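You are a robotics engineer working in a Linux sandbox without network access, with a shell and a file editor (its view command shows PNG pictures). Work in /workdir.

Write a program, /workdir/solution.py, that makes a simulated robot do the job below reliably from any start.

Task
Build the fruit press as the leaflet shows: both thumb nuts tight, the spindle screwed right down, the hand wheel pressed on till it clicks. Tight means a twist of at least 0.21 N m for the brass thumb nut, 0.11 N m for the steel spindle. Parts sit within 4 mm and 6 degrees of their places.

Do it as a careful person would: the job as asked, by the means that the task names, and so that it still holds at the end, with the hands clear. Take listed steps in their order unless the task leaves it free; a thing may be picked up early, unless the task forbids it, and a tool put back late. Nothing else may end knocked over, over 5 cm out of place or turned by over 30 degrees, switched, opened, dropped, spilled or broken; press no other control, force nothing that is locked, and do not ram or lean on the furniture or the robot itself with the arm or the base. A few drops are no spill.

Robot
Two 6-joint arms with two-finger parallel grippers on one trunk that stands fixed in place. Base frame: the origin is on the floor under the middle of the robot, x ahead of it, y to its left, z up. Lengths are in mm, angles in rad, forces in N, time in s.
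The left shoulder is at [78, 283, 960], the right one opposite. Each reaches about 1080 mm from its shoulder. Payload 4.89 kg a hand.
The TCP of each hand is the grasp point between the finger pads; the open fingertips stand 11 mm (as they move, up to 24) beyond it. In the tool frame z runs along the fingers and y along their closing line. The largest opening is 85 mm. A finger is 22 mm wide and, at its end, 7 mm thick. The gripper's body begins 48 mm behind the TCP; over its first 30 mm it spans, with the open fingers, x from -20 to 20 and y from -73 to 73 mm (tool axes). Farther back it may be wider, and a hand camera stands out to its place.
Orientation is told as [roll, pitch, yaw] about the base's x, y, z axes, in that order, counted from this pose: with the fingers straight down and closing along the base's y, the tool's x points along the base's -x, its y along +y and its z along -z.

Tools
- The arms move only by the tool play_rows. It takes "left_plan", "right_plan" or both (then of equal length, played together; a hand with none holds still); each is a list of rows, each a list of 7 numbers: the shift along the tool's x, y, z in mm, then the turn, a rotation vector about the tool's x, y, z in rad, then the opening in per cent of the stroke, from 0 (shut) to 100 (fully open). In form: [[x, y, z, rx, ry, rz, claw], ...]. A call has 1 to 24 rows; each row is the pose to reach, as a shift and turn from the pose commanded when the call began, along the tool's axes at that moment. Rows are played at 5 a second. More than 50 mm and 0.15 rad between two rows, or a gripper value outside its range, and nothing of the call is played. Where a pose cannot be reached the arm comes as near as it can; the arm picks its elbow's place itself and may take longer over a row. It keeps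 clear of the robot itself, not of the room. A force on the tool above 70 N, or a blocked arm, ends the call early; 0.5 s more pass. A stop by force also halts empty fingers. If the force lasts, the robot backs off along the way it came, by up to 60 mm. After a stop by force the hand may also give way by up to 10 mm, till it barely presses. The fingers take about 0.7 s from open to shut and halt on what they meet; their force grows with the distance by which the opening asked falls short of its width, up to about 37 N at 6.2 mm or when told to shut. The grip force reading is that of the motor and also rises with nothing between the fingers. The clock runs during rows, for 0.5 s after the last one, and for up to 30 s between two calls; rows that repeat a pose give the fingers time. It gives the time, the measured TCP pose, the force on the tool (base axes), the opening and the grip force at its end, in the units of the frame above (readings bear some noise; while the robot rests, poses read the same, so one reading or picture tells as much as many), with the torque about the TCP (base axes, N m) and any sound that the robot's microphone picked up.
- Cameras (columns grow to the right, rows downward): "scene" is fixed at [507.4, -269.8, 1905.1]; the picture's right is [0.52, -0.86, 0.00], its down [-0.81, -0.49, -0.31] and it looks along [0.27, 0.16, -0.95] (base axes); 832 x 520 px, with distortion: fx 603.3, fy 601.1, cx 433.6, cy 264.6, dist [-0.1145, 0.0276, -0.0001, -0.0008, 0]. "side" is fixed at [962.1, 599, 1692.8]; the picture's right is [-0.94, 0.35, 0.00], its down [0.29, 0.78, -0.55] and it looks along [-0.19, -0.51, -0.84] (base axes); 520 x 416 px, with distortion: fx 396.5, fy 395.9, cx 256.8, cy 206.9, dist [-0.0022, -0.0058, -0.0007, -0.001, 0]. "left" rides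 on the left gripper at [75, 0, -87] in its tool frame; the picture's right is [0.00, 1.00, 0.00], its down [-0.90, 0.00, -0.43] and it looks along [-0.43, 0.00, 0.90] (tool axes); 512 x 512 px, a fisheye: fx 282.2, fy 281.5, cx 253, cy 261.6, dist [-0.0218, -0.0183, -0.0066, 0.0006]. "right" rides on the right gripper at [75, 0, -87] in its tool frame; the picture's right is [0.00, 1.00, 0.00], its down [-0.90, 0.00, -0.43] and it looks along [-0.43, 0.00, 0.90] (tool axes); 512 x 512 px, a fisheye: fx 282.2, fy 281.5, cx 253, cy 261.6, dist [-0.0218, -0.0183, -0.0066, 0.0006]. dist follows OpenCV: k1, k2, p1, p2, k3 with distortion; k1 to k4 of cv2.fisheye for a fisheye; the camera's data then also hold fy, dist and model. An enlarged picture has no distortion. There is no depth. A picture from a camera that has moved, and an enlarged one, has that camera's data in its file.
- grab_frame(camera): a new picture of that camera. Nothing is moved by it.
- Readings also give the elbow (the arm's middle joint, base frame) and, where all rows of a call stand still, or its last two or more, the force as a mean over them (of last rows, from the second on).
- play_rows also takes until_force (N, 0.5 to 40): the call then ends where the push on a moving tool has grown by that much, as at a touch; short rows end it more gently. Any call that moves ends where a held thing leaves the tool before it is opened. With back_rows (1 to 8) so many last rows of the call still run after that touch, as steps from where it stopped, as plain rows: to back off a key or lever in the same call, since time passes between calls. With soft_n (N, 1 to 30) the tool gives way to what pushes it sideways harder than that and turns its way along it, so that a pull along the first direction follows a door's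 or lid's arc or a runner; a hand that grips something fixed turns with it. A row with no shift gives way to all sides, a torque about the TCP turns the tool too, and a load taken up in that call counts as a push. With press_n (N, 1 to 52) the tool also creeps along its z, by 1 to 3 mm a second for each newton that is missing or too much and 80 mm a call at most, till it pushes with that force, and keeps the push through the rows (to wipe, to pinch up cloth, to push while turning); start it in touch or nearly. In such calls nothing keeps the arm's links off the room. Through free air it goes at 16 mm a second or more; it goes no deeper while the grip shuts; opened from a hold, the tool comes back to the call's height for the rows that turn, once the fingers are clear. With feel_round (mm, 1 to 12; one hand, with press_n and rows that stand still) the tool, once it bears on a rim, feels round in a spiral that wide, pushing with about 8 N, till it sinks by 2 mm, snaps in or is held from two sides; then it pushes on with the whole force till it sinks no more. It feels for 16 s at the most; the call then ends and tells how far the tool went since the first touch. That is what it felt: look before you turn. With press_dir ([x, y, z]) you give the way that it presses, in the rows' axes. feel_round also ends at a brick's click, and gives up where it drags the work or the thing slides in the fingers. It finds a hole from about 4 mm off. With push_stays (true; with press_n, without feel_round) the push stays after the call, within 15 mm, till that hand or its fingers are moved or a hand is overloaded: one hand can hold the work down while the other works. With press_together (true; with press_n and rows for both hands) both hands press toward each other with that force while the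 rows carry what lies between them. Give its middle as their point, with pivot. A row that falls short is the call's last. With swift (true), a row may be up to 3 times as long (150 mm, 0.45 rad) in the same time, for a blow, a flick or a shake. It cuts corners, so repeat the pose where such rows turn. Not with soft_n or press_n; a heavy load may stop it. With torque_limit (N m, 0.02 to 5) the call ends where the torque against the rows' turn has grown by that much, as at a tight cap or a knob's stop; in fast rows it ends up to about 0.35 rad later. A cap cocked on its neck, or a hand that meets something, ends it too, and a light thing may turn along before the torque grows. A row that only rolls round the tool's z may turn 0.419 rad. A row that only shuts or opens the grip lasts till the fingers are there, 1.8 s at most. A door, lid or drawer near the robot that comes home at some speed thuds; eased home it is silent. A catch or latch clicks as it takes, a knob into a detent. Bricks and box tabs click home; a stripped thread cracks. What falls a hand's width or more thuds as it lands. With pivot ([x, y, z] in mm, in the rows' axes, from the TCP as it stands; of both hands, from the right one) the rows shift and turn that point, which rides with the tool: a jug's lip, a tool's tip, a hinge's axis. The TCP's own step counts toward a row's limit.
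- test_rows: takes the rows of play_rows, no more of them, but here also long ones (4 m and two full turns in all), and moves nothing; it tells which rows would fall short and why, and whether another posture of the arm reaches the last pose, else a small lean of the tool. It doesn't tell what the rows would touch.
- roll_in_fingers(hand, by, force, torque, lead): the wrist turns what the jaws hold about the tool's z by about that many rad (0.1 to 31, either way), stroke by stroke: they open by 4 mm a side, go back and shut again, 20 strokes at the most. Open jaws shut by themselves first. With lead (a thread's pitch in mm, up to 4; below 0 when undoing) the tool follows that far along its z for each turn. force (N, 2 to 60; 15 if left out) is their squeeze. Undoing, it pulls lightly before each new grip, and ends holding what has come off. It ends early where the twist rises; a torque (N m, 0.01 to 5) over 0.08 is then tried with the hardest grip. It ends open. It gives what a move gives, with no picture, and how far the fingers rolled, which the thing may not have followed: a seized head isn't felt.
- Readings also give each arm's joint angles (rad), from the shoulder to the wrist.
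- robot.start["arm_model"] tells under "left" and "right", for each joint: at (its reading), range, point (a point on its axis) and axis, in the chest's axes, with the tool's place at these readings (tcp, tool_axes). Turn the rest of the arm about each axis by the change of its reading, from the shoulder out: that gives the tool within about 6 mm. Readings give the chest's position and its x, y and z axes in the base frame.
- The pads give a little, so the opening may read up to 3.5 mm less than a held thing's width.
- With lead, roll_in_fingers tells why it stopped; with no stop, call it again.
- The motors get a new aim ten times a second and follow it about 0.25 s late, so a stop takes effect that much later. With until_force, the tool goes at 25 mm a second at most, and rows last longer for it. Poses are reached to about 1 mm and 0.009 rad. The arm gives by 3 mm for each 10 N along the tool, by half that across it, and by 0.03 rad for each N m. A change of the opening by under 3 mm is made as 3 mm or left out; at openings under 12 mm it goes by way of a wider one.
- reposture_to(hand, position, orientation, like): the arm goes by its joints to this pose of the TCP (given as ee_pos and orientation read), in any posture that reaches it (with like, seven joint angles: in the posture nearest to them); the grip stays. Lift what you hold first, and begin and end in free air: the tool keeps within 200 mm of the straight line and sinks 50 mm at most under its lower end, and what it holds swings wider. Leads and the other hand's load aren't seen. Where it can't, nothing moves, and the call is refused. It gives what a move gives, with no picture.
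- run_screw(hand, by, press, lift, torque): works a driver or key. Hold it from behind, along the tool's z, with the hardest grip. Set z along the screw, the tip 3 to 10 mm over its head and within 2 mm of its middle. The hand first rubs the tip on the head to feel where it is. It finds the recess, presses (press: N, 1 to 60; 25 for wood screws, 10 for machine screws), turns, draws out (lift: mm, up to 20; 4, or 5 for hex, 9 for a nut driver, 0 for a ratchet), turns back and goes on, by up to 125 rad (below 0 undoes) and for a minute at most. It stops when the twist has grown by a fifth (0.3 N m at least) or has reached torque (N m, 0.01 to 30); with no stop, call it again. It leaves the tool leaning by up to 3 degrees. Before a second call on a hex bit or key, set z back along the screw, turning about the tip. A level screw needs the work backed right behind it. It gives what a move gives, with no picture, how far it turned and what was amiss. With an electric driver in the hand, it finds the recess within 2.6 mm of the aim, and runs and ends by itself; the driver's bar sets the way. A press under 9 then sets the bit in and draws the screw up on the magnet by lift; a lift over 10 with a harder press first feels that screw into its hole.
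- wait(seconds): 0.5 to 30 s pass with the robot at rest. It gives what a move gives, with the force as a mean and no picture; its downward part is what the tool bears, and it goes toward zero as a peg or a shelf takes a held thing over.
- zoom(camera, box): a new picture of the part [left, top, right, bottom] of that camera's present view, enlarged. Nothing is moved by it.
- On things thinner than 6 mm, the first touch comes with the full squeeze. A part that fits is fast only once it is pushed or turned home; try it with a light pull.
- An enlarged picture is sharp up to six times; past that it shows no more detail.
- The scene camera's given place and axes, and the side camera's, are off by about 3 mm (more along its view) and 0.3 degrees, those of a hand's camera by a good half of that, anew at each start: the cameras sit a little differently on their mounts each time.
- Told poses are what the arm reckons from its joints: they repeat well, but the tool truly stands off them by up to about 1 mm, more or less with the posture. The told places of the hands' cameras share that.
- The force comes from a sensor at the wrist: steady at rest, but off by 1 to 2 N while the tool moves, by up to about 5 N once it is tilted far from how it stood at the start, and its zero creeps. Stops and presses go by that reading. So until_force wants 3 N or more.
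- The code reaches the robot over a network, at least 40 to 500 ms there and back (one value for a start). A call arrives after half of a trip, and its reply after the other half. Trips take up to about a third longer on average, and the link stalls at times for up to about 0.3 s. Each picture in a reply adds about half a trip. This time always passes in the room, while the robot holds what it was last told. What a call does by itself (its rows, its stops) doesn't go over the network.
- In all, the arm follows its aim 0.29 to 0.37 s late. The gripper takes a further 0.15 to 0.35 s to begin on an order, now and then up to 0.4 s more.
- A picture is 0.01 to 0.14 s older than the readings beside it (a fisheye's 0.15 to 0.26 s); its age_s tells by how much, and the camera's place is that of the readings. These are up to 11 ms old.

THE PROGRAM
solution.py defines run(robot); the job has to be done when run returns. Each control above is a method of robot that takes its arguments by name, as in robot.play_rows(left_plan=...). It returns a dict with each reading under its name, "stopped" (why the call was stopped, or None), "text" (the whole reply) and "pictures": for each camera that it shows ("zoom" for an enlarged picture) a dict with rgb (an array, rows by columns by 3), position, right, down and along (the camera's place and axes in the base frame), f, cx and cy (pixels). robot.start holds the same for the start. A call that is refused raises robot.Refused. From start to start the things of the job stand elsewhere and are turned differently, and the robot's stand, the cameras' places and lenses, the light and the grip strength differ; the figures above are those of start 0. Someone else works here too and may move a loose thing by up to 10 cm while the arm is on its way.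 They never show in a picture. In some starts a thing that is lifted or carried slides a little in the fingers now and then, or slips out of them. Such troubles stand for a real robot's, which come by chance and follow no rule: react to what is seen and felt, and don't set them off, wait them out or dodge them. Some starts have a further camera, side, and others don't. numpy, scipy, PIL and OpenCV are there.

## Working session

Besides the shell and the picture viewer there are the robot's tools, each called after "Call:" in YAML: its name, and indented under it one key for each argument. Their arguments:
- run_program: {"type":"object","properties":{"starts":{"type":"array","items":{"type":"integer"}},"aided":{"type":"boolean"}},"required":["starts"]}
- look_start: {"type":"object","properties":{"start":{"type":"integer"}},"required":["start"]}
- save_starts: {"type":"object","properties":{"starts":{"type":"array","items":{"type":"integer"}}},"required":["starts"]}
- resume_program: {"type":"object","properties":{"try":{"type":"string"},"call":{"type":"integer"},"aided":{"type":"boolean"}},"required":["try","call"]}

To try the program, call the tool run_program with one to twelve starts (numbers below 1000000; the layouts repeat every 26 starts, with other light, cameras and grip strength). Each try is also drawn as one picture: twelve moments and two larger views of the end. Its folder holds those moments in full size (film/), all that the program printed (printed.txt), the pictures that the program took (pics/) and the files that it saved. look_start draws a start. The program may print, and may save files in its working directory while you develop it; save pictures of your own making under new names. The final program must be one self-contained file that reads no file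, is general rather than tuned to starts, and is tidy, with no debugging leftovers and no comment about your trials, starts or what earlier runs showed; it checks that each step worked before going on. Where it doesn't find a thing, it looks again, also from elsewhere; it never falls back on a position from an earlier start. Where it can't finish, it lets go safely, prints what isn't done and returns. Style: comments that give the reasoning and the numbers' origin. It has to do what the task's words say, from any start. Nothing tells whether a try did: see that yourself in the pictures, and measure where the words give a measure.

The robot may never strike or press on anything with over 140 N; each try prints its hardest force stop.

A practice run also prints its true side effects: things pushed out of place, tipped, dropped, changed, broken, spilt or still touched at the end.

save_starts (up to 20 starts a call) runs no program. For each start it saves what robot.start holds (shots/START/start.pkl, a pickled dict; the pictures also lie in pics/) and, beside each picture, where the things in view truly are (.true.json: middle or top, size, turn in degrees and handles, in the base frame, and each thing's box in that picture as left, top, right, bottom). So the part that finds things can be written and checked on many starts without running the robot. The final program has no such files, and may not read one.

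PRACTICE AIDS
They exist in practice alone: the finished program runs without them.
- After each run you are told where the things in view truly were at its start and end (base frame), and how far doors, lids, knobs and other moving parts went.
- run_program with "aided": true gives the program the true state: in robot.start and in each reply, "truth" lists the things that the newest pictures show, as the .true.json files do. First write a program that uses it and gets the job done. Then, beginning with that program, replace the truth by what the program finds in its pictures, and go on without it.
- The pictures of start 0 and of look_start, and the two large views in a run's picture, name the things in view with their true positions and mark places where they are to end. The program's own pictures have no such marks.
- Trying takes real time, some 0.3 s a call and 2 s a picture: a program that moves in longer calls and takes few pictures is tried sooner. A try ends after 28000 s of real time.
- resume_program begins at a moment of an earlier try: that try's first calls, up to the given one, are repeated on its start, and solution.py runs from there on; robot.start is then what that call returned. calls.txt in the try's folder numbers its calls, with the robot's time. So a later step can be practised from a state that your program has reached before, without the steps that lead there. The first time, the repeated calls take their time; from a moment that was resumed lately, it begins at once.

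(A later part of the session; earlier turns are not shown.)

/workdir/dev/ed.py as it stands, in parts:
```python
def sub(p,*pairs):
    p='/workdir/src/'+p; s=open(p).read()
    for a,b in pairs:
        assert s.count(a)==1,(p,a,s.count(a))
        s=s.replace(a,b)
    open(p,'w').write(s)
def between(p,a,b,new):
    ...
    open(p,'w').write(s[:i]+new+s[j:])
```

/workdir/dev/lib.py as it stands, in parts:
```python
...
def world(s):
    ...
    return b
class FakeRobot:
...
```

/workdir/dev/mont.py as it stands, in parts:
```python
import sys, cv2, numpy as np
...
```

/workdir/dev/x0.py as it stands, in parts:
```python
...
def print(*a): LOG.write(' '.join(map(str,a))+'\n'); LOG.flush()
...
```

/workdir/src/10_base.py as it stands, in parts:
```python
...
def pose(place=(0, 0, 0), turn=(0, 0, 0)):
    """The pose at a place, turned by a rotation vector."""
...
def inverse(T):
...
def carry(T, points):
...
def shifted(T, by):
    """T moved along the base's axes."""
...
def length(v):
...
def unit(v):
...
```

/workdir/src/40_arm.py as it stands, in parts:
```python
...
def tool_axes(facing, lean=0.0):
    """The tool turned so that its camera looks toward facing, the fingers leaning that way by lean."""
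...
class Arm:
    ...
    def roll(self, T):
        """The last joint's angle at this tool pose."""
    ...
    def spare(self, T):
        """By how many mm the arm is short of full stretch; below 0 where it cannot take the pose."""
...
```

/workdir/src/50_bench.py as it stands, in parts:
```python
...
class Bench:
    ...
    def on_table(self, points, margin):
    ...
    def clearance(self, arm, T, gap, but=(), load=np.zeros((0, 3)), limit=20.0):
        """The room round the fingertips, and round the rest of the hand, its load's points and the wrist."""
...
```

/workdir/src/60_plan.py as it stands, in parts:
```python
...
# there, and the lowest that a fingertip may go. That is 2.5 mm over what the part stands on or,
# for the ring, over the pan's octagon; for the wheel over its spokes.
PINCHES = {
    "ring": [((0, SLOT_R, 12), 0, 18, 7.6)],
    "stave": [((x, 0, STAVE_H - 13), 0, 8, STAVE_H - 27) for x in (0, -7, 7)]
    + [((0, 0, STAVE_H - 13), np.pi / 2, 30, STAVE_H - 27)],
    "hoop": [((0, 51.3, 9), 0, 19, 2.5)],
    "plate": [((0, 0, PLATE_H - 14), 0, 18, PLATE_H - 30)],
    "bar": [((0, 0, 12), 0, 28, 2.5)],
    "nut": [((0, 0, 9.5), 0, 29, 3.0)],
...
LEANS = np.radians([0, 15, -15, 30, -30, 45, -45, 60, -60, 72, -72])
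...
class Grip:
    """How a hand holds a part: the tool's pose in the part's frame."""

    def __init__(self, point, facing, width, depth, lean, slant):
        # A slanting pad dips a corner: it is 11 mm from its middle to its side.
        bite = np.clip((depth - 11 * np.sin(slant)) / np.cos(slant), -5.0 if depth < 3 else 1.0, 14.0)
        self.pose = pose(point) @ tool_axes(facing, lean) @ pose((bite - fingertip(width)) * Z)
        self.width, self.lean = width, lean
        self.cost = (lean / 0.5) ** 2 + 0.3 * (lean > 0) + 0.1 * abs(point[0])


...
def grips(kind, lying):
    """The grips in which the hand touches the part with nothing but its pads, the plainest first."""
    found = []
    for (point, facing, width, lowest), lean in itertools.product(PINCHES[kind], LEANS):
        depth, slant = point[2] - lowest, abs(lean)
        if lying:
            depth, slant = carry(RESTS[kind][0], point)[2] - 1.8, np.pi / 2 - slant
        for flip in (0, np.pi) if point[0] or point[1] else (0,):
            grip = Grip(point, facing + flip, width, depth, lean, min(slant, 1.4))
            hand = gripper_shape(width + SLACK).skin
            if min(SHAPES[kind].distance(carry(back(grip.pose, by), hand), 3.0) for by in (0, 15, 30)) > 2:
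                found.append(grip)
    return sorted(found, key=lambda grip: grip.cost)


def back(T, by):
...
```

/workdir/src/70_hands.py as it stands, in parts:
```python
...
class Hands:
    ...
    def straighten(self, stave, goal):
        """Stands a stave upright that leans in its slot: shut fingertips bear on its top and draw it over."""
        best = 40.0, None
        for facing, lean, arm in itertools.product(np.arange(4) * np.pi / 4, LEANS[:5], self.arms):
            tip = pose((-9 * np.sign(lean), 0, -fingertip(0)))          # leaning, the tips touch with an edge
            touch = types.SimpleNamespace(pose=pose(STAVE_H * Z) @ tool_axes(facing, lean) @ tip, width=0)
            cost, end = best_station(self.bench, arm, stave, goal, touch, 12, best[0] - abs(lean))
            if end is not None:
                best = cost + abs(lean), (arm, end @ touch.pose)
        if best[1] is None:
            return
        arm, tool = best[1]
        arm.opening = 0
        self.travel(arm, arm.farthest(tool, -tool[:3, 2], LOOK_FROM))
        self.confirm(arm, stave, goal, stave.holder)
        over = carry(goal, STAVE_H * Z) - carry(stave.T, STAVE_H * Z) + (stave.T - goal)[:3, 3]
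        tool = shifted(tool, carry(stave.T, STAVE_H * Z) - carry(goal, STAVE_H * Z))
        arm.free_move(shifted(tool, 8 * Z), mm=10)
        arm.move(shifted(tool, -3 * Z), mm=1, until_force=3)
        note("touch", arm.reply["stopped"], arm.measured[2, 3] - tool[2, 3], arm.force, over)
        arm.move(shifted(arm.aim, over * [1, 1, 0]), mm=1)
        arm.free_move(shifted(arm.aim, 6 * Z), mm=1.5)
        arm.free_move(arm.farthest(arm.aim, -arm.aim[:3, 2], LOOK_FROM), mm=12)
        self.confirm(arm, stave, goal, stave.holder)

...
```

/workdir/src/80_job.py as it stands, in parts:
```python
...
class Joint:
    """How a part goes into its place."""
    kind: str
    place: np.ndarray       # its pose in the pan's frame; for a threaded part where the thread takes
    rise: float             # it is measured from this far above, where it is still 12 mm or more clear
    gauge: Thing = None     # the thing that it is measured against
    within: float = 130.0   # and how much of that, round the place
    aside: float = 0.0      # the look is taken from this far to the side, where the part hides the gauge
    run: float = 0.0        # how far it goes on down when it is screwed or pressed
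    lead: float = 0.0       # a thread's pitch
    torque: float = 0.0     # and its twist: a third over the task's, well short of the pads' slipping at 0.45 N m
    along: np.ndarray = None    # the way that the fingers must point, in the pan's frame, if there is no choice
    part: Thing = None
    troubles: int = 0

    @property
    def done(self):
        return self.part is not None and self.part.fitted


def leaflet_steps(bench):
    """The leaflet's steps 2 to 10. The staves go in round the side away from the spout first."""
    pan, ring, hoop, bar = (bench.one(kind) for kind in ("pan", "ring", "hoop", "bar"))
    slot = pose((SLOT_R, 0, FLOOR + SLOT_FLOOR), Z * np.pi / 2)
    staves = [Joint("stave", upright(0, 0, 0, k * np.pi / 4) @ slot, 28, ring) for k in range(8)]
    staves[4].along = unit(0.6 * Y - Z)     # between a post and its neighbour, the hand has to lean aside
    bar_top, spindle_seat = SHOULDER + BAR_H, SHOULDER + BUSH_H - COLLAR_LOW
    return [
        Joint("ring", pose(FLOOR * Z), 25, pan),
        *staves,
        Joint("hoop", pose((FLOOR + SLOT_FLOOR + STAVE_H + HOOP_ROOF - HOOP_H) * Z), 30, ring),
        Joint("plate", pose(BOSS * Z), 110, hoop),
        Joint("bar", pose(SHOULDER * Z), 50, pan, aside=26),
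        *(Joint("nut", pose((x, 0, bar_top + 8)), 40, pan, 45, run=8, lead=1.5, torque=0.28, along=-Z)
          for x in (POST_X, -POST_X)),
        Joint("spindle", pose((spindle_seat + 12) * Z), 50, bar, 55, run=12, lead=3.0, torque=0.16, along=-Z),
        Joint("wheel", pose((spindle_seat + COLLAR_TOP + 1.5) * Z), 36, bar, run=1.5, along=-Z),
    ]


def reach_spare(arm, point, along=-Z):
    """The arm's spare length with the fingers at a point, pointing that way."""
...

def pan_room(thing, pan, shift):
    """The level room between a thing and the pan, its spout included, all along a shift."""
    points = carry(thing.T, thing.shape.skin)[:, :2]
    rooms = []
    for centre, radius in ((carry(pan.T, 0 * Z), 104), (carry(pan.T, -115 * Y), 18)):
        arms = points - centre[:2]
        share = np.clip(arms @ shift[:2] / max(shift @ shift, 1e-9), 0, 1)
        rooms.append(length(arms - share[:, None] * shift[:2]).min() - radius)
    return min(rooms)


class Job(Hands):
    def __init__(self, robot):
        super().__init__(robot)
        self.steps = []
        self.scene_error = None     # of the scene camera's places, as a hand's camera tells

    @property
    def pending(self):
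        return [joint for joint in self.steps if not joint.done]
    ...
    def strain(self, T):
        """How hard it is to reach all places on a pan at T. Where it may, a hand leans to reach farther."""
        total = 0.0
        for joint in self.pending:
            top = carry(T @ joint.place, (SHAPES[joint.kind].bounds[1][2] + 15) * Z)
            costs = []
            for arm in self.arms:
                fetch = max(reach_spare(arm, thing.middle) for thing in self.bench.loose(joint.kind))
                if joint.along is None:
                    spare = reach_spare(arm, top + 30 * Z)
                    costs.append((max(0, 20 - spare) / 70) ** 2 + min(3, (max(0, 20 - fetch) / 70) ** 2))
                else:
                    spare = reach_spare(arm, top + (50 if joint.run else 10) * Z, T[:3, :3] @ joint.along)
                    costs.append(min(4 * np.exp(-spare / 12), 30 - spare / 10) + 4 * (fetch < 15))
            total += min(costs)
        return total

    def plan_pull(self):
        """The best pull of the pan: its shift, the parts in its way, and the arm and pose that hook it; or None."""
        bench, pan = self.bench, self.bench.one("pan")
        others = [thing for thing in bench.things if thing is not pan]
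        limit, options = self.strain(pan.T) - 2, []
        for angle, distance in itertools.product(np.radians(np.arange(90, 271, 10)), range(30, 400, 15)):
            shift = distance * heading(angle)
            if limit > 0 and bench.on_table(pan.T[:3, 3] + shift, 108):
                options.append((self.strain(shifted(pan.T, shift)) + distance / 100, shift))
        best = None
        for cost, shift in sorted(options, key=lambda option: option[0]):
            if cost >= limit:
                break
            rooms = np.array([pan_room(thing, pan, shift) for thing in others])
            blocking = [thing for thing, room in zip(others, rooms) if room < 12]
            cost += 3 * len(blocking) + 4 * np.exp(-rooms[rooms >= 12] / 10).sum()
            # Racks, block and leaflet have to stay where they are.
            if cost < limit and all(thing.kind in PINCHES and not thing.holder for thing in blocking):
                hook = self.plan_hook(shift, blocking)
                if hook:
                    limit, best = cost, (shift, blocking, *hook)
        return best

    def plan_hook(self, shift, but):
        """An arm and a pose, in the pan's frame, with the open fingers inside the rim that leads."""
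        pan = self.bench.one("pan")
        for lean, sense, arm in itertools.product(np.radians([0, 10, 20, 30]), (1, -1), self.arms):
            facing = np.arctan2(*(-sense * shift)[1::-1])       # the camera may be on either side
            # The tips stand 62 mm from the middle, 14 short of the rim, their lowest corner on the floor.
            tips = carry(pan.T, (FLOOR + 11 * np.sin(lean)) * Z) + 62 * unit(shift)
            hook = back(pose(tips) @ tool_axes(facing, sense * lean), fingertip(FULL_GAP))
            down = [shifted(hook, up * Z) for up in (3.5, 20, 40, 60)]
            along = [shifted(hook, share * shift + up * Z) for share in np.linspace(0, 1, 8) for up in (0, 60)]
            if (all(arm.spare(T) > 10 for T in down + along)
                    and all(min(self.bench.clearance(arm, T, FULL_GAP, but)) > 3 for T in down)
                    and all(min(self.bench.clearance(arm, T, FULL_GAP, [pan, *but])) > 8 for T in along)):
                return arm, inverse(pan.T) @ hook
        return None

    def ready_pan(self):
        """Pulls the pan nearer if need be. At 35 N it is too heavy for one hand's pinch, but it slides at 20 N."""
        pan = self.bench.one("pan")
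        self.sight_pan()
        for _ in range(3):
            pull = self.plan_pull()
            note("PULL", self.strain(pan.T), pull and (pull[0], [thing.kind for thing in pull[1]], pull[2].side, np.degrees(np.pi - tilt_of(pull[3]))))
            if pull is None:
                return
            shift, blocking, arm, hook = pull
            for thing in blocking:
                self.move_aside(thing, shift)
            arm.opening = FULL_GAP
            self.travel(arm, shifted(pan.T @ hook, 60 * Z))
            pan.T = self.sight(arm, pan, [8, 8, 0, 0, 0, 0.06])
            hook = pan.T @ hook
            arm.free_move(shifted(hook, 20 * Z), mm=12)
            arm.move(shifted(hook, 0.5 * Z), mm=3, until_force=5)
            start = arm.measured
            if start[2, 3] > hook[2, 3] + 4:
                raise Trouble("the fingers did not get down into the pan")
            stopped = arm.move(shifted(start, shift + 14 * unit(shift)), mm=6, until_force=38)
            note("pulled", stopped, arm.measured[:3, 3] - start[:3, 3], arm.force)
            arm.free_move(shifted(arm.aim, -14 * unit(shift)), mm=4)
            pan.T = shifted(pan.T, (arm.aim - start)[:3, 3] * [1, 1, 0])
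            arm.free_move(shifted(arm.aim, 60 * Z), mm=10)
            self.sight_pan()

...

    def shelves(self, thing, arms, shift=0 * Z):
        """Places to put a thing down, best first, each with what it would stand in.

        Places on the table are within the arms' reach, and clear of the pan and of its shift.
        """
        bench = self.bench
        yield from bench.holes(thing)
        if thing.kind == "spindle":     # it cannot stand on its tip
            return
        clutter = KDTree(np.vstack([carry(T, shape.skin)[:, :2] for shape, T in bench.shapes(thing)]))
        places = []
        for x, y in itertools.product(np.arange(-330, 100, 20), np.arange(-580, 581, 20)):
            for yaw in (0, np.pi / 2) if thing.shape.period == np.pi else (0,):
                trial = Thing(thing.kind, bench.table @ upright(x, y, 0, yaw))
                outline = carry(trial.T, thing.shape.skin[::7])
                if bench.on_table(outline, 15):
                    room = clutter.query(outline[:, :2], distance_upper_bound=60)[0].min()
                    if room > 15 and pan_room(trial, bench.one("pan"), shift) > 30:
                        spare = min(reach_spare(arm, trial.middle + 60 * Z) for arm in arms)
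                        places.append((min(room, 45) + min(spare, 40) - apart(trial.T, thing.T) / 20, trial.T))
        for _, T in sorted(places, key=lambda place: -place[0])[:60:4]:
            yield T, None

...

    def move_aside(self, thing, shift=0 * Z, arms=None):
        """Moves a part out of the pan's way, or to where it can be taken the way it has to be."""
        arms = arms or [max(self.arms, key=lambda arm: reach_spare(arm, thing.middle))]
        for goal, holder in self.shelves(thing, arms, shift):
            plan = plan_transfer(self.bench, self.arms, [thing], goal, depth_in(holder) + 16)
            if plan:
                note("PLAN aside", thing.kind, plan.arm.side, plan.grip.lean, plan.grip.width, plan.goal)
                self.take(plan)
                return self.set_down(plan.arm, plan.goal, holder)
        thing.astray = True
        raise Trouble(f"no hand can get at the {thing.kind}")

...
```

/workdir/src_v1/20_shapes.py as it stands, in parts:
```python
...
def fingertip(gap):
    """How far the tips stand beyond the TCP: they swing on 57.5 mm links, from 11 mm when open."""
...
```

```bash
cd /workdir; cat dev/build.py dev/dbg.py dev/lg.sh dev/ed.py dev/t25.py dev/t26.py; sed -n 1,200p dev/lib.py
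```

```text
import glob,sys
src=''.join(open(f).read() for f in sorted(glob.glob('/workdir/src/*.py')))
for extra in sys.argv[1:]: src+='\n\n'+open('/workdir/dev/'+extra).read()
open('/workdir/solution.py','w').write(src.rstrip('\n')+'\n')
import pickle as _pickle
_ROBOT=[None]; _N=[0]
def _fmt(x):
    if isinstance(x,np.ndarray) and x.shape==(4,4): return str(np.r_[x[:3,3],np.degrees(turn_of(x))].round(1).tolist())
    if isinstance(x,np.ndarray): return str(x.round(2).tolist())
    if isinstance(x,float): return '%.2f'%x
    return str(x)
def note(*a):
    with open('log.txt','a') as f: print('#%d'%_CALLS[0],*[_fmt(x) for x in a],file=f)
_CALLS=[0]
def keep(kind,view,shape,T,others,quality,was):
    _N[0]+=1
    if view.tool is None: note('scene',kind,quality,T); return
    d=inverse(was)@T
    note('see',_N[0],kind,quality,T,'d',np.r_[T[:3,3]-was[:3,3],np.degrees(turn_of(T@inverse(was)))].round(1),_true(kind,T))
    im=np.uint8(np.clip(view.rgb[:,:,::-1],0,255)).copy()
    for u in view.project(view.visible(shape,T,others)[0]):
        cv2.circle(im,tuple(np.int32(u*16)),13,(255,0,255),-1,cv2.LINE_AA,4)
    cv2.putText(im,'%d %s %.2f'%(_N[0],kind,quality),(4,22),0,0.8,(0,0,0),4); cv2.putText(im,'%d %s %.2f'%(_N[0],kind,quality),(4,22),0,0.8,(255,255,255),2)
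    cv2.imwrite('v%03d.jpg'%_N[0],im)
    _pickle.dump(dict(kind=kind,rgb=np.uint8(np.clip(view.rgb,0,255)),camera=view.camera,f=view.f,centre=view.centre,tool=view.tool,
        gap=[k for k,g in GRIPPERS.items() if view.blockers and g is view.blockers[0][0]],T=T,was=was,
        others=[([k for k in SHAPES if SHAPES[k] is s][0],t) for s,t in others]),open('v%03d.pkl'%_N[0],'wb'))
class _Spy:
    def __init__(self,robot): self._r=robot; self.start=robot.start; self.Refused=robot.Refused
    def __getattr__(self,name):
        f=getattr(self._r,name)
        def call(**k):
            _CALLS[0]+=1
            r=f(**k)
            if name=='zoom': _TRUTH[0]=r.get('truth')
            if r.get('stopped') and 'as much as was asked' not in r['stopped'] or name=='roll_in_fingers' or any(w in r['text'].lower() for w in ('sound','click','thud','crack','heard')):
                with open('texts.txt','a') as g: print('#%d'%_CALLS[0],name,{a:b for a,b in k.items() if 'plan' not in a},' | '.join(l for l in r['text'].split('\n') if not l.startswith(('left','right','chest'))),file=g)
            return r
        return call
def spy(robot): return _Spy(robot)
def save_bench(job):
    b=job.bench
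    _pickle.dump(dict(table=b.table,things=[(t.kind,t.T,b.things.index(t.holder) if t.holder else None,t.astray) for t in b.things],
        mounts=[a.mount for a in job.arms],sags=[a.sag for a in job.arms],aims=[a.aim for a in job.arms],
        parts=[b.things.index(j.part) if j.part else None for j in job.steps],err=job.scene_error,n=_N[0]),open('bench%d.pkl'%_CALLS[0],'wb'))
def load_bench(job,d):
    b=job.bench; b.table=d['table']
    for k,T,h,r in d['things']: b.add(k,T).astray=r
    for t,w in zip(b.things,d['things']): t.holder=None if w[2] is None else b.things[w[2]]
    for a,m,g in zip(job.arms,d['mounts'],d['sags']): a.mount=m; a.sag=g; a.aim=a.measured; a.adrift=True
    job.steps=leaflet_steps(b); job.scene_error=d['err']; _N[0]=d['n']
    for j,k in zip(job.steps,d['parts']): j.part=None if k is None else b.things[k]
_TRUTH=[None]
_NAMES=dict(pan='pan',ring='ring',stave='stave',hoop='hoop',plate='plate',bar='bar',nut='nut',spindle='spindle')
def _true(kind,T):
    c=carry(T,np.mean(SHAPES[kind].bounds,0))
    L=[t for t in _TRUTH[0] or [] if kind in _NAMES and t['name'].split()[-1]==kind]
    if not L: return ''
    t=min(L,key=lambda t:length(t['centre']-c)); e=(c-t['centre']).round().astype(int)
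    return ('ERR%s'%e.tolist() if np.abs(e).max()>2 else '')+(' TILT%d'%t['tilt'] if t['tilt']>1 else '')
#!/bin/bash
# lg.sh run start [sed range]
f=/workdir/runs/$(printf %03d $1)_start$2/log.txt
grep -v ' find ' $f | sed -e 's/stopped in row \([0-9]*\) ([a-z]* hand): the force on the tool changed.*tool got/TOUCH/' -e 's/the twist at the wrist rose to the torque asked for/TIGHT/' -e 's/, /,/g' -e 's/-0\.0\b/0/g' -e 's/\.0\b//g' | sed -n "${3:-1,\$}p"
def sub(p,*pairs):
    p='/workdir/src/'+p; s=open(p).read()
    for a,b in pairs:
        assert s.count(a)==1,(p,a,s.count(a))
        s=s.replace(a,b)
    open(p,'w').write(s)
def between(p,a,b,new):
    p='/workdir/src/'+p; s=open(p).read(); i=s.index(a); j=s.index(b,i) if b else len(s)
    open(p,'w').write(s[:i]+new+s[j:])
exec(open('/workdir/dev/lib.py').read())
# offline: pulls and the whole sequence of plans
for s in map(int,sys.argv[1:]):
    job=Job(FakeRobot(s)); b=job.bench=world(s); pan=b.one('pan'); job.steps=leaflet_steps(b); out=[]; t0=time.time(); C=[0]
    def note(*a):
        if a[0]=='cost': C[0]=a[1]
    def tag(p): return f'{p.thing.kind[:3]}:{p.arm.side[0]}{int(round(np.degrees(p.grip.lean)))}'+('e' if p.grip.width==30 else '')+(f'c{C[0]:.0f}' if C[0]>5 else '')
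    def take(p): job.last=p
    def set_down(arm,goal,holder): job.last.thing.T=goal; job.last.thing.holder=holder; out.append('ASIDE-'+tag(job.last))
    job.take=take; job.set_down=set_down
    try:
        for _ in range(3):
            pull=job.plan_pull()
            if not pull: break
            for th in pull[1]: job.move_aside(th,pull[0])
            pan.T=shifted(pan.T,pull[0]); out.append('PULL%s'%pull[0][:2].round())
        out.append('strain%.1f'%job.strain(pan.T))
        for j in job.steps:
            p=job.plan(j,sorted(b.loose(j.kind),key=lambda t:-t.T[0,3])); out.append(tag(p)); p.thing.T=shifted(p.goal,-j.run*Z); p.thing.holder=pan; j.part=p.thing
    except Trouble as e: out.append('FAIL '+str(e))
    print(s,' '.join(out),'%.0fs'%(time.time()-t0),flush=True)
exec(open('/workdir/dev/lib.py').read())
job=Job(FakeRobot(15)); b=job.bench=world(15); pan=b.one('pan'); job.steps=leaflet_steps(b)
for t in b.things:
    if t.kind!='stave': print(t.kind,six(t.T)[[0,1,5]].round(),end='; ')
pull=job.plan_pull(); print(pull[0],[t.kind for t in pull[1]],job.strain(pan.T),job.strain(shifted(pan.T,pull[0])))
th=b.one('bar')
for g in grips('bar',False):
    for arm in job.arms:
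        for v in alike(th.shape,th.T):
            tool=v@g.pose; rc=reach_cost(arm,tool,12,60)
            checks=[(back(tool,by),g.width+SLACK) for by in (0,15,35,LOOK_FROM)]
            c=np.array([b.clearance(arm,T,gap,(th,),limit=12.) for T,gap in checks]).min(0)
            if rc<100: print(arm.side,round(np.degrees(g.lean)),'reach %.1f'%rc,c.round(1),end=' | ')
print([six(T)[[0,1,5]].round() for T,_ in job.shelves(th,[max(job.arms, key=lambda arm: reach_spare(arm, th.middle))],pull[0])])
import glob, sys, pickle, time, json
import numpy as np, cv2
np.set_printoptions(suppress=True,precision=2,linewidth=200)
for f in sorted(glob.glob('/workdir/src/*.py')): exec(compile(open(f).read(),f,'exec'))
sys.path.insert(0,'/workdir/dev')
from mont import mont
def vz(z,mount=None):
    v=View(z['rgb'],camera_pose(z),z['f'],(z['cx'],z['cy'])); v.tool=v.camera@inverse(CAMERA)
    if mount is not None: v.camera=v.tool@mount
    return v
def overlay(v,items,k=1.0,txt=None):
    im=cv2.resize(np.uint8(np.clip(v.rgb[:,:,::-1],0,255)),None,fx=k,fy=k,interpolation=cv2.INTER_CUBIC)
    for j,it in enumerate(items):
        P=it if isinstance(it,np.ndarray) else v.visible(*it)[0]
        for u in v.project(P):
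            if np.abs(u).max()<9000: cv2.circle(im,tuple(np.int32(((u+.5)*k-.5)*16)),13,[(0,255,255),(255,0,255),(255,255,0),(0,0,255)][j%4],-1,cv2.LINE_AA,4)
    if txt: cv2.putText(im,txt,(4,18),0,0.6,(0,0,0),3); cv2.putText(im,txt,(4,18),0,0.6,(255,255,255),1)
    return im
def six(T): return np.r_[T[:3,3],np.degrees(turn_of(T))]
def hv(d):
    v=View(d['rgb'],d['camera'],d['f'],d['centre']); v.tool=d['tool']; v.blockers=[(gripper_shape(d['gap']),v.tool)]; return v
def scene(s):
    f=glob.glob(f'/workdir/runs/*_start{s}/scene.pkl')
    if f:
        D=pickle.load(open(f[0],'rb')); return View(D['rgb'],D['camera'],D['f'],D['centre'],np.float32(D['known']))
    return stitch(pickle.load(open(f'/workdir/runs/008_start{s}/data.pkl','rb'))['tiles'])
def note(*a): pass
def keep(*a,**k): pass
def world(s):
    b=Bench(); b.table,W=pickle.load(open(f'/workdir/dbg/world{s}.pkl','rb'))
    for k,T,h in W: b.add(k,T,None if h is None else b.things[h])
    return b
class FakeRobot:
    def __init__(self,s): self.start=pickle.load(open(f'/workdir/shots/{s}/start.pkl','rb'))
def kept(run,n):
    d=pickle.load(open(glob.glob(f'/workdir/runs/{run:03d}_*/v{n:03d}.pkl' if isinstance(run,int) else f'/workdir/runs/{run}/v{n:03d}.pkl')[0],'rb'))
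    v=View(d['rgb'],d['camera'],d['f'],d['centre']); v.tool=d['tool']; v.blockers=[(gripper_shape(g),v.tool) for g in d['gap']]
    return v,SHAPES[d['kind']],d['T'],[(SHAPES[k],t) for k,t in d['others']],d['was']
def loadjob(run,s,call):
    ns=dict(globals()); exec(open('/workdir/dev/dbg.py').read(),ns)
    d=pickle.load(open(f'/workdir/runs/{run:03d}_start{s}/bench{call}.pkl','rb'))
    job=Job(FakeRobot(s)); ns['load_bench'](job,d)
    for a,T in zip(job.arms,d['aims']): a.aim=T
    return job
```

```bash
cd /workdir; python3 dev/t26.py; ls runs | tail -12; grep -n -i "bar" runs/016_start3/log.txt | head -20
```

```text
pan [1054.   63.   92.]; rack [943. 295. 173.]; rack [742. 143.  -1.]; ring [ 965. -204.    3.]; hoop [ 929. -348.    0.]; bar [907.  67.  88.]; leaflet [1085. -299.   -3.]; wheel [ 762. -404.    0.]; plate [816. -55.   0.]; block [ 825. -236.    0.]; nut [ 724. -154.    0.]; nut [ 719. -306.    0.]; spindle [ 840. -169.  118.]; [-147.72  -26.05    0.  ] ['bar', 'plate'] 331.31784048225177 190.2250469814641
left -15 reach 1.1 [ 3.4 -0.9] | left 15 reach 1.0 [ 3.4 -0.9] | left -30 reach 0.6 [ 3.3 -1. ] | right -30 reach 2.5 [ 3.3 -1.2] | left 30 reach 0.6 [ 3.3 -1.7] | right 30 reach 2.3 [ 3.3 -1.2] | left -45 reach 0.5 [ 3.2 -2.2] | right -45 reach 1.0 [ 3.2 -1.3] | left 45 reach 0.5 [ 3.2 -4. ] | right 45 reach 0.8 [ 3.2 -1.3] | left -60 reach 0.5 [  2.5 -16.5] | right -60 reach 0.8 [ 2.5 -1.3] | left 60 reach 0.5 [  2.5 -16.5] | right 60 reach 0.6 [  2.5 -12.8] | [array([839., 280.,  90.]), array([839., 360.,  90.]), array([799., 380.,  90.]), array([759., 380.,  90.]), array([839., 420.,  90.]), array([799., 420.,  90.]), array([839., 440.,  90.]), array([859., 420.,  90.]), array([899., 460.,   0.]), array([939., 460.,   0.]), array([839., 460.,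  90.]), array([819., 460.,  90.]), array([859., 400.,  90.]), array([879., 480.,   0.]), array([839., 480.,   0.])]
009_start8
010_start3
011_start0
012_start0
013_start0
014_start0
015_start0
016_start1
016_start2
016_start3
016_start4
017_start2
6:#12 find bar [646.8, 269.0, 740.0, 0.0, 0.0, 105.2] 0.79
94:#191 PLAN bar left -0.26 28 1.40
95:#196 see 46 bar 0.81 [646.4, 268.8, 740.0, 0.0, 0.0, -75.0] d [-0.5, 1.2, 0.0, 0.0, 0.0, -0.2]
97:#203 see 47 bar 0.74 [768.7, -10.9, 954.8, 0.2, 0.3, 90.1] d [0.1, -0.3, 0.3, -0.1, -0.0, 0.0]
100:#209 see 49 bar 0.78 [795.4, -11.4, 906.0, -0.1, 0.3, 90.0] d [0.8, -0.2, 1.0, -0.2, 0.1, 0.1]
138:#296 see 70 bar 0.64 [795.0, -11.0, 905.0, 0.0, 0.0, 89.9] d [0.2, -0.3, 0.0, 0.0, 0.0, -0.0]
151:#324 see 77 bar 0.77 [795.1, -10.7, 905.0, 0.0, 0.0, 89.9] d [0.2, 0.4, 0.0, 0.0, 0.0, -0.1]
```

```bash
cd /workdir; python3 - <<'E'
exec(open('dev/ed.py').read())
sub('60_plan.py',('''"bar": [((0, 0, 12), 0, 28, 2.5)],''','''"bar": [((0, 0, 12), 0, 28, 2.5), ((0, 0, 14), 0, 28, 7.5)],'''),
('''for the ring, over the pan's octagon; for the wheel over its spokes.''','''for the ring, over the pan's octagon; for the wheel over its spokes. Later entries are second
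# choices: the bar's keeps the knuckles over the pan's rim where it lies close beside that.'''),
('''    def __init__(self, point, facing, width, depth, lean, slant):''','''    def __init__(self, point, facing, width, depth, lean, slant, second):'''),
('''0.3 * (lean > 0) + 0.1 * abs(point[0])''','''0.3 * (lean > 0) + 0.8 * second'''),
('''    for (point, facing, width, lowest), lean in itertools.product(PINCHES[kind], LEANS):''','''    for (rank, (point, facing, width, lowest)), lean in itertools.product(enumerate(PINCHES[kind]), LEANS):'''),
('''min(slant, 1.4))''','''min(slant, 1.4), rank > 0)'''))
E
time python3 dev/t25.py 15
```

```text
15 FAIL no hand can get at the bar 13s
real	0m13.659s
user	0m14.135s
sys	0m0.114s
```

```bash
cd /workdir; python3 dev/t26.py | cut -c1-2500 | tail -n +2 | head -c 1800
```

```text
left -15 reach 1.1 [ 3.4 -0.9] | left 15 reach 1.0 [ 3.4 -0.9] | left -15 reach 1.1 [8.4 0.6] | left -30 reach 0.6 [ 3.3 -1. ] | right -30 reach 2.5 [ 3.3 -1.2] | left 15 reach 1.0 [8.4 0.6] | left 30 reach 0.6 [ 3.3 -1.7] | right 30 reach 2.3 [ 3.3 -1.2] | left -30 reach 0.6 [8.3 0.3] | right -30 reach 2.4 [ 8.3 -1.2] | left 30 reach 0.6 [8.3 0.3] | right 30 reach 2.2 [ 8.3 -1.2] | left -45 reach 0.5 [ 3.2 -2.2] | right -45 reach 1.0 [ 3.2 -1.3] | left 45 reach 0.5 [ 3.2 -4. ] | right 45 reach 0.8 [ 3.2 -1.3] | left -45 reach 0.5 [ 6.2 -1.3] | right -45 reach 1.0 [ 6.2 -1.1] | left 45 reach 0.5 [ 6.2 -3.8] | right 45 reach 0.8 [ 6.2 -1.1] | left -60 reach 0.5 [  2.5 -16.5] | right -60 reach 0.8 [ 2.5 -1.3] | left 60 reach 0.5 [  2.5 -16.5] | right 60 reach 0.6 [  2.5 -12.8] | left -60 reach 0.5 [  4.5 -14.5] | right -60 reach 0.8 [ 4.5 -1.3] | left 60 reach 0.5 [  4.5 -14.5] | right 60 reach 0.6 [  4.5 -10.8] | [array([839., 280.,  90.]), array([839.,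 360.,  90.]), array([799., 380.,  90.]), array([759., 380.,  90.]), array([839., 420.,  90.]), array([799., 420.,  90.]), array([839., 440.,  90.]), array([859., 420.,  90.]), array([899., 460.,   0.]), array([939., 460.,   0.]), array([839., 460.,  90.]), array([819., 460.,  90.]), array([859., 400.,  90.]), array([879., 480.,   0.]), array([839., 480.,   0.])]
```

```bash
cd /workdir; python3 - <<'E'
exec(open('dev/ed.py').read())
sub('60_plan.py',('((0, 0, 14), 0, 28, 7.5)','((0, 0, 15), 0, 28, 10.0)'))
E
python3 dev/t26.py | cut -c1-2500 | tail -n +2 | head -c 500; echo; time python3 dev/t25.py 15
```

```text
left -15 reach 1.1 [ 3.4 -0.9] | left 15 reach 1.0 [ 3.4 -0.9] | left -15 reach 1.1 [8.7 3.1] | left -30 reach 0.6 [ 3.3 -1. ] | right -30 reach 2.5 [ 3.3 -1.2] | left 15 reach 1.0 [8.7 3.1] | left 30 reach 0.6 [ 3.3 -1.7] | right 30 reach 2.3 [ 3.3 -1.2] | left -30 reach 0.6 [9.2 0.3] | right -30 reach 2.4 [ 9.4 -1.2] | left 30 reach 0.6 [9.2 0.3] | right 30 reach 2.2 [ 9.4 -1.2] | left -45 reach 0.5 [ 3.2 -2.2] | right -45 reach 1.0 [ 3.2 -1.3] | left 45 reach 0.5 [ 3.2 -4. ] | right 45 reach 
15 ASIDE-bar:l-15c8 ASIDE-pla:r0 PULL[-148.  -26.] ASIDE-pla:r0 PULL[-23. -19.] strain157.3 rin:r15 sta:l45 sta:l15 sta:l15 sta:l15 ASIDE-sta:l15 ASIDE-sta:l15 ASIDE-sta:l15 FAIL no hand can bring the stave to its place 43s
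real	0m43.824s
user	0m57.772s
sys	0m0.091s
```

```bash
cd /workdir; python3 - <<'E'
exec(open('dev/ed.py').read())
between('80_job.py','def pan_room(','class Job(Hands):','''def pan_room(points, T, way):
    """The level room between each point and a pan at T, its spout included, along a way of shifts."""
    rooms = []
    for (start, end), (centre, radius) in itertools.product(zip(way, way[1:]), ((0 * Z, 104), (-115 * Y, 18))):
        arms, leg = (points - carry(T, centre) - start)[:, :2], (end - start)[:2]
        share = np.clip(arms @ leg / max(leg @ leg, 1e-9), 0, 1)
        rooms.append(length(arms - share[:, None] * leg) - radius)
    return np.min(rooms, 0)


''')
between('80_job.py','    def plan_pull(self):','    def ready_pan(self):','''    def plan_pull(self):
        """The best way for the pan, of one or two straight pulls; None if it is best left where it is.

        Gives the way's shifts and, for its first pull, the parts in the way and the arm and pose that hook it.
        """
        bench, pan = self.bench, self.bench.one("pan")
        others = [thing for thing in bench.things if thing is not pan]
        outlines = [cv2.convexHull(np.float32(carry(thing.T, thing.shape.skin)[:, :2]))[:, 0] for thing in others]
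        outlines = [np.linspace(outline, np.roll(outline, 1, 0), 7).reshape(-1, 2) for outline in outlines]
        points, starts = np.pad(np.vstack(outlines), ((0, 0), (0, 1))), np.cumsum([0, *map(len, outlines[:-1])])
        fixed = np.array([thing.kind not in PINCHES or thing.holder is not None for thing in others])
        needs = np.minimum(12, np.minimum.reduceat(pan_room(points, pan.T, STAY), starts) - 1)

        def rate(way):
            """A way's cost and what is in it. Racks, block and leaflet have to stay where they are."""
            rooms = np.minimum.reduceat(pan_room(points, pan.T, way), starts)
            blocks = rooms < needs
            cost = 3 * blocks.sum() + 4 * np.exp(-rooms[~blocks] / 10).sum() + NO_WAY * (blocks & fixed).any()
            return cost + (length(np.diff(way, axis=0)) / 100 + 1.5).sum(), list(itertools.compress(others, blocks))

        limit = self.strain(pan.T) + rate(STAY)[0] - 2
        shifts = [np.array([x, y, 0.0]) for x in range(-390, 31, 15) for y in range(-300, 301, 15)]
        shifts = [s for s in shifts if length(s) > 25 and bench.on_table(pan.T[:3, 3] + s, 108) and rate([s, s])[0] < limit]
        ends = sorted((self.strain(shifted(pan.T, shift)), k) for k, shift in enumerate(shifts))
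        ways = [(strain, [0 * Z, shifts[k]]) for strain, k in ends]
        ways += [(strain, [0 * Z, via, shifts[k]]) for strain, k in ends[:40:4] for via in shifts[::2]]
        for cost, way in sorted(((strain + rate(way)[0], way) for strain, way in ways), key=lambda pair: pair[0]):
            if cost >= limit:
                break
            hooks = (self.plan_hook(start, end, rate(way)[1]) for start, end in zip(way, way[1:]))
            first = next(hooks)
            if first and all(hooks):
                return way, rate(way[:2])[1], *first
        return None

    def plan_hook(self, start, end, but):
        """An arm and a pose, in the pan's frame, with the open fingers inside the rim that leads."""
        bench, pan, shift = self.bench, self.bench.one("pan"), end - start
        for lean, sense, arm in itertools.product(np.radians([0, 10, 20, 30]), (1, -1), self.arms):
            facing = np.arctan2(*(-sense * shift)[1::-1])       # the camera may be on either side
            # The tips stand 62 mm from the middle, 14 short of the rim, their lowest corner on the floor.
            tips = carry(pan.T, (FLOOR + 11 * np.sin(lean)) * Z) + 62 * unit(shift)
            hook = back(pose(tips) @ tool_axes(facing, sense * lean), fingertip(FULL_GAP))
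            down = [shifted(hook, up * Z) for up in (3.5, 20, 40, 60)]
            along = [shifted(hook, start + share * shift + up * Z) for share in np.linspace(0, 1, 8) for up in (0, 60)]
            others = [thing for thing in bench.things if thing is not pan]
            if (all(arm.spare(T) > 10 for T in along)
                    and all(min(bench.clearance(arm, T, FULL_GAP, others)) > 3 for T in down)
                    and all(min(bench.clearance(arm, T, FULL_GAP, [pan, *but])) > 8 for T in along)):
                return arm, inverse(pan.T) @ hook
        return None

''')
sub('80_job.py',('''            shift, blocking, arm, hook = pull
            for thing in blocking:
                self.move_aside(thing, shift)
''','''            way, blocking, arm, hook = pull
            for thing in blocking:
                self.move_aside(thing, way)
            shift = way[1]
'''),
('def shelves(self, thing, arms, shift=0 * Z):','def shelves(self, thing, arms, way=STAY):'),
("clear of the pan and of its shift.","clear of the pan and of its way."),
('pan_room(trial, bench.one("pan"), shift) > 30','pan_room(outline, bench.one("pan").T, way).min() > 30'),
('def move_aside(self, thing, shift=0 * Z, arms=None):','def move_aside(self, thing, way=STAY, arms=None):'),
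('self.shelves(thing, arms, shift):','self.shelves(thing, arms, way):'),
('''def pan_room(points''','''STAY = (0 * Z, 0 * Z)       # the way of a pan that is left where it is


def pan_room(points'''),
('for _ in range(3):\n            pull =','for _ in range(4):\n            pull ='),
("(pull[0], [thing.kind","(np.array(pull[0])[1:, :2], [thing.kind"))
s=open('dev/t25.py').read().replace("shifted(pan.T,pull[0]); out.append('PULL%s'%pull[0][:2].round())","shifted(pan.T,pull[0][1]); out.append('PULL%s(%.0fs)'%(np.array(pull[0])[1:,:2].round().tolist(),time.time()-t0))").replace('range(3)','range(4)')
open('dev/t25.py','w').write(s)
E
(python3 dev/t25.py 15 0 4 7 8 > /tmp/a.txt 2>&1 & python3 dev/t25.py 10 12 13 14 16 17 > /tmp/b.txt 2>&1; wait); cat /tmp/a.txt /tmp/b.txt
```

```text
15 ASIDE-bar:l-15c8 PULL[[-90.0, -15.0], [-255.0, -150.0]](7s) ASIDE-pla:r0 ASIDE-nut:r0 ASIDE-spi:r-45 PULL[[-165.0, -135.0]](12s) strain27.3 rin:r0 sta:l0e sta:l15 sta:l15 sta:l15 ASIDE-sta:l15 ASIDE-sta:l15 ASIDE-sta:l15 FAIL no hand can bring the stave to its place 38s
0 strain0.3 rin:r0 sta:l-15e sta:r0 sta:l15 sta:l15 sta:l45 sta:l0 sta:l0 sta:l0 hoo:r0 pla:r0 bar:l-15 nut:r0 nut:l0 spi:r0 whe:r0 51s
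4 PULL[[-75.0, 0.0]](5s) strain0.2 rin:r0 sta:l-15e sta:r-15 sta:l15 sta:l15 sta:l45 sta:l0 sta:l0 sta:l0 hoo:r0 pla:r0 bar:l-15 nut:r0 nut:r0 spi:r0 whe:r0 42s
7 PULL[[-45.0, 0.0]](1s) strain0.2 rin:r0 sta:l-15e sta:r-15 sta:r-15 sta:l15 sta:l45 sta:l0 sta:l0 sta:l0 hoo:r0 pla:r0 bar:l15 nut:r0 nut:r0 ASIDE-spi:r60c6 spi:r0 whe:r0 44s
8 PULL[[-45.0, -30.0]](3s) strain0.2 rin:r0 sta:r-15e sta:r-15 sta:r-15 sta:l15 sta:l45 sta:l15 sta:l0 sta:l30c8 hoo:r0 pla:r0 bar:r0 nut:r0 nut:r0 ASIDE-spi:r60c9 spi:r0 whe:r0 58s
10 PULL[[-90.0, 0.0]](3s) strain0.2 rin:r0 sta:l0e sta:l0 sta:l15 sta:l15 sta:l45 sta:l0 sta:l0 sta:l0 hoo:r0 pla:r0 bar:l0 nut:r0 nut:l0 spi:r0 whe:r0 29s
12 PULL[[-120.0, 0.0]](6s) strain0.4 rin:r0 sta:l-15e sta:l-15 sta:l0 sta:l0 sta:l45 sta:l0 sta:l0 sta:l0 hoo:r0 pla:r0 bar:l0 nut:r0 nut:r0 spi:r0 whe:r0 36s
13 PULL[[-60.0, -15.0]](3s) strain0.2 rin:r0 sta:l0e sta:l0 sta:l0 sta:l0 sta:l45 sta:l0 sta:l0 sta:l0 hoo:r0 pla:l0 bar:l0 nut:r0 nut:l0 spi:r0 whe:r0 28s
14 ASIDE-nut:l0 PULL[[-120.0, 0.0]](5s) strain0.1 rin:r0 sta:l0e sta:l0 sta:l0 sta:l0 sta:l45 sta:l0 sta:l0 sta:l0 hoo:r0 pla:r0 bar:l0 nut:r0 nut:l0 ASIDE-spi:r45 spi:r0 whe:r0 35s
16 ASIDE-pla:r0 ASIDE-nut:l0 PULL[[-60.0, -105.0]](22s) strain0.5 rin:r0 sta:l0e sta:l0 sta:l0 sta:l0 sta:l45 sta:l0 sta:l0 sta:l0 hoo:r0 pla:r0 bar:l0 nut:l0 nut:r0 spi:r0 whe:r0 44s
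17 ASIDE-nut:r0 PULL[[-75.0, 0.0]](5s) strain0.2 rin:r0 sta:l-15e sta:l15 sta:l15 sta:l15 sta:l45 sta:l0 sta:l0 sta:l0 hoo:r0 pla:r0 bar:r15 nut:r0 nut:l0 spi:r0 whe:r0 42s
```

```bash
cd /workdir; cat > dev/t27.py <<'E'
exec(open('/workdir/dev/lib.py').read())
job=Job(FakeRobot(0)); b=job.bench=world(0); pan=b.one('pan'); job.steps=leaflet_steps(b)
st=b.all('stave')
for j,t in zip(job.steps[:5],[b.one('ring')]+st): t.T=pan.T@j.place; t.holder=pan
th=st[5]; goal=pan.T@job.steps[5].place
arm=job.arms[0]
for x,zt,low in ((0,13,27),(7,13,27),(0,5,11),(4,5,11),(7,5,11),(7,4,9),(10,4,9),(0,4,9)):
  out=[]
  for sgn in (1,-1):
    for lean in (15,22,30,37,45):
        g=Grip((sgn*x,0,STAVE_H-zt),0,8,low-zt,-sgn*np.radians(lean),np.radians(lean),0)
        tool=goal@g.pose
        checks=[(back(tool,by),18) for by in (0,15,35,60)]+[(shifted(tool,u*Z),8) for u in (14,28)]
        c=np.array([b.clearance(arm,T,gap,(th,),limit=12.) for T,gap in checks]).min(0)
        out.append('%d:%.1f/%.1f'%(sgn*lean,*c))
  print(x,zt,low,*out)
E
python3 dev/t27.py
```

```text
0 13 27 15:5.3/-6.0 22:5.3/-6.0 30:5.3/-2.4 37:5.3/1.9 45:5.3/6.3 -15:5.3/-6.0 -22:4.6/-6.0 -30:3.1/-2.4 -37:1.3/1.2 -45:-1.0/-1.4
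7 13 27 15:5.3/-4.8 22:5.3/-0.7 30:5.3/4.1 37:5.3/8.3 45:5.3/12.0 -15:1.8/-4.8 -22:0.7/-0.7 -30:-0.5/-0.3 -37:-1.5/-1.5 -45:-3.9/-3.9
0 5 11 15:5.3/-2.2 22:5.3/-0.7 30:5.3/4.5 37:5.3/6.3 45:5.3/11.8 -15:5.3/-2.2 -22:5.3/-0.7 -30:5.3/4.5 -37:4.1/6.3 -45:2.5/7.8
4 5 11 15:5.3/-2.1 22:5.3/3.3 30:5.3/5.7 37:5.3/10.3 45:5.3/12.0 -15:5.1/-2.1 -22:4.5/3.3 -30:3.2/5.7 -37:2.0/10.3 -45:1.3/7.8
7 5 11 15:5.3/0.7 22:5.3/4.3 30:5.3/8.3 37:5.6/12.0 45:6.2/12.0 -15:3.1/0.7 -22:2.4/4.3 -30:1.7/8.3 -37:1.1/11.6 -45:-0.5/7.8
7 4 9 15:5.3/1.0 22:5.3/6.1 30:5.3/8.3 37:5.6/12.0 45:6.2/12.0 -15:3.5/1.0 -22:3.0/6.1 -30:1.7/8.3 -37:1.4/12.0 -45:-0.3/8.8
10 4 9 15:5.5/3.9 22:6.1/7.3 30:6.6/11.3 37:7.1/12.0 45:7.7/12.0 -15:1.4/3.9 -22:1.0/7.3 -30:0.9/11.3 -37:-0.7/12.0 -45:-1.1/8.8
0 4 9 15:5.3/-2.5 22:5.3/-0.4 30:5.3/5.0 37:5.3/6.3 45:5.3/11.8 -15:5.3/-2.5 -22:5.3/-0.4 -30:5.3/5.0 -37:4.7/6.3 -45:2.6/8.8
```

```bash
cd /workdir; python3 - <<'E'
exec(open('dev/ed.py').read())
sub('60_plan.py',('''    + [((0, 0, STAVE_H - 13), np.pi / 2, 30, STAVE_H - 27)],''','''    + [((0, 0, STAVE_H - 13), np.pi / 2, 30, STAVE_H - 27), ((0, 0, STAVE_H - 5), 0, 8, STAVE_H - 11)],'''),
("""choices: the bar's keeps the knuckles over the pan's rim where it lies close beside that.""","""choices: the shallow ones keep a leaning finger over the next stave, or the knuckles over the pan's rim."""))
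sub('80_job.py',('''    along: np.ndarray = None    # the way that the fingers must point, in the pan's frame, if there is no choice''',
'''    along: tuple = ()       # the ways that the fingers may point, in the pan's frame, if they are not free'''),
('''    staves[4].along = unit(0.6 * Y - Z)     # between a post and its neighbour, the hand has to lean aside''',
'''    staves[4].along = unit(0.6 * Y - Z), unit(-0.8 * Y - Z)     # between a post and a neighbour the hand leans aside'''),
('torque=0.28, along=-Z','torque=0.28, along=(-Z,)'),('torque=0.16, along=-Z','torque=0.16, along=(-Z,)'),('run=1.5, along=-Z','run=1.5, along=(-Z,)'),
('''                if joint.along is None:''','''                if not joint.along:'''),
('''                else:
                    spare = reach_spare(arm, top + (50 if joint.run else 10) * Z, T[:3, :3] @ joint.along)
''','''                for along in joint.along:
                    spare = reach_spare(arm, top + (50 if joint.run else 10) * Z, T[:3, :3] @ along)
'''))
E
(python3 dev/t25.py 15 5 > /tmp/a.txt 2>&1 & python3 dev/t25.py 16 8 > /tmp/b.txt 2>&1; wait); cat /tmp/a.txt /tmp/b.txt; python3 dev/build.py dbg.py
```

```text
15 ASIDE-bar:l-15c8 PULL[[-45.0, 0.0], [-240.0, -135.0]](7s) ASIDE-pla:r0 ASIDE-spi:r-45 PULL[[-195.0, -120.0]](14s) strain1.7 rin:r0 sta:l0e sta:l15 sta:l15 sta:l15 sta:l45c5 sta:r15 sta:r0 sta:l15 hoo:r0 pla:r0 bar:l-15 nut:l0 nut:r0 spi:r0 whe:r0 65s
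5 strain0.0 rin:r0 sta:l-15e sta:l15 sta:l0 sta:l0 sta:l45c5 sta:l0 sta:l0 sta:l0 hoo:r0 pla:r0 bar:r0 nut:r0 nut:r0 spi:r0 whe:r0 25s
16 ASIDE-pla:r0 ASIDE-nut:l0 PULL[[-60.0, -105.0]](20s) strain0.5 rin:r0 sta:l0e sta:l0 sta:l0 sta:l0 sta:l45 sta:l0 sta:l0 sta:l0 hoo:r0 pla:r0 bar:l0 nut:l0 nut:r0 spi:r0 whe:r0 43s
8 PULL[[-45.0, -30.0]](3s) strain0.2 rin:r0 sta:l45 sta:r15 sta:r-15 sta:l15 sta:l45 sta:l15 sta:l0 sta:l15 hoo:r0 pla:r0 bar:r0 nut:r0 nut:r0 ASIDE-spi:r60c9 spi:r0 whe:r0 55s
```

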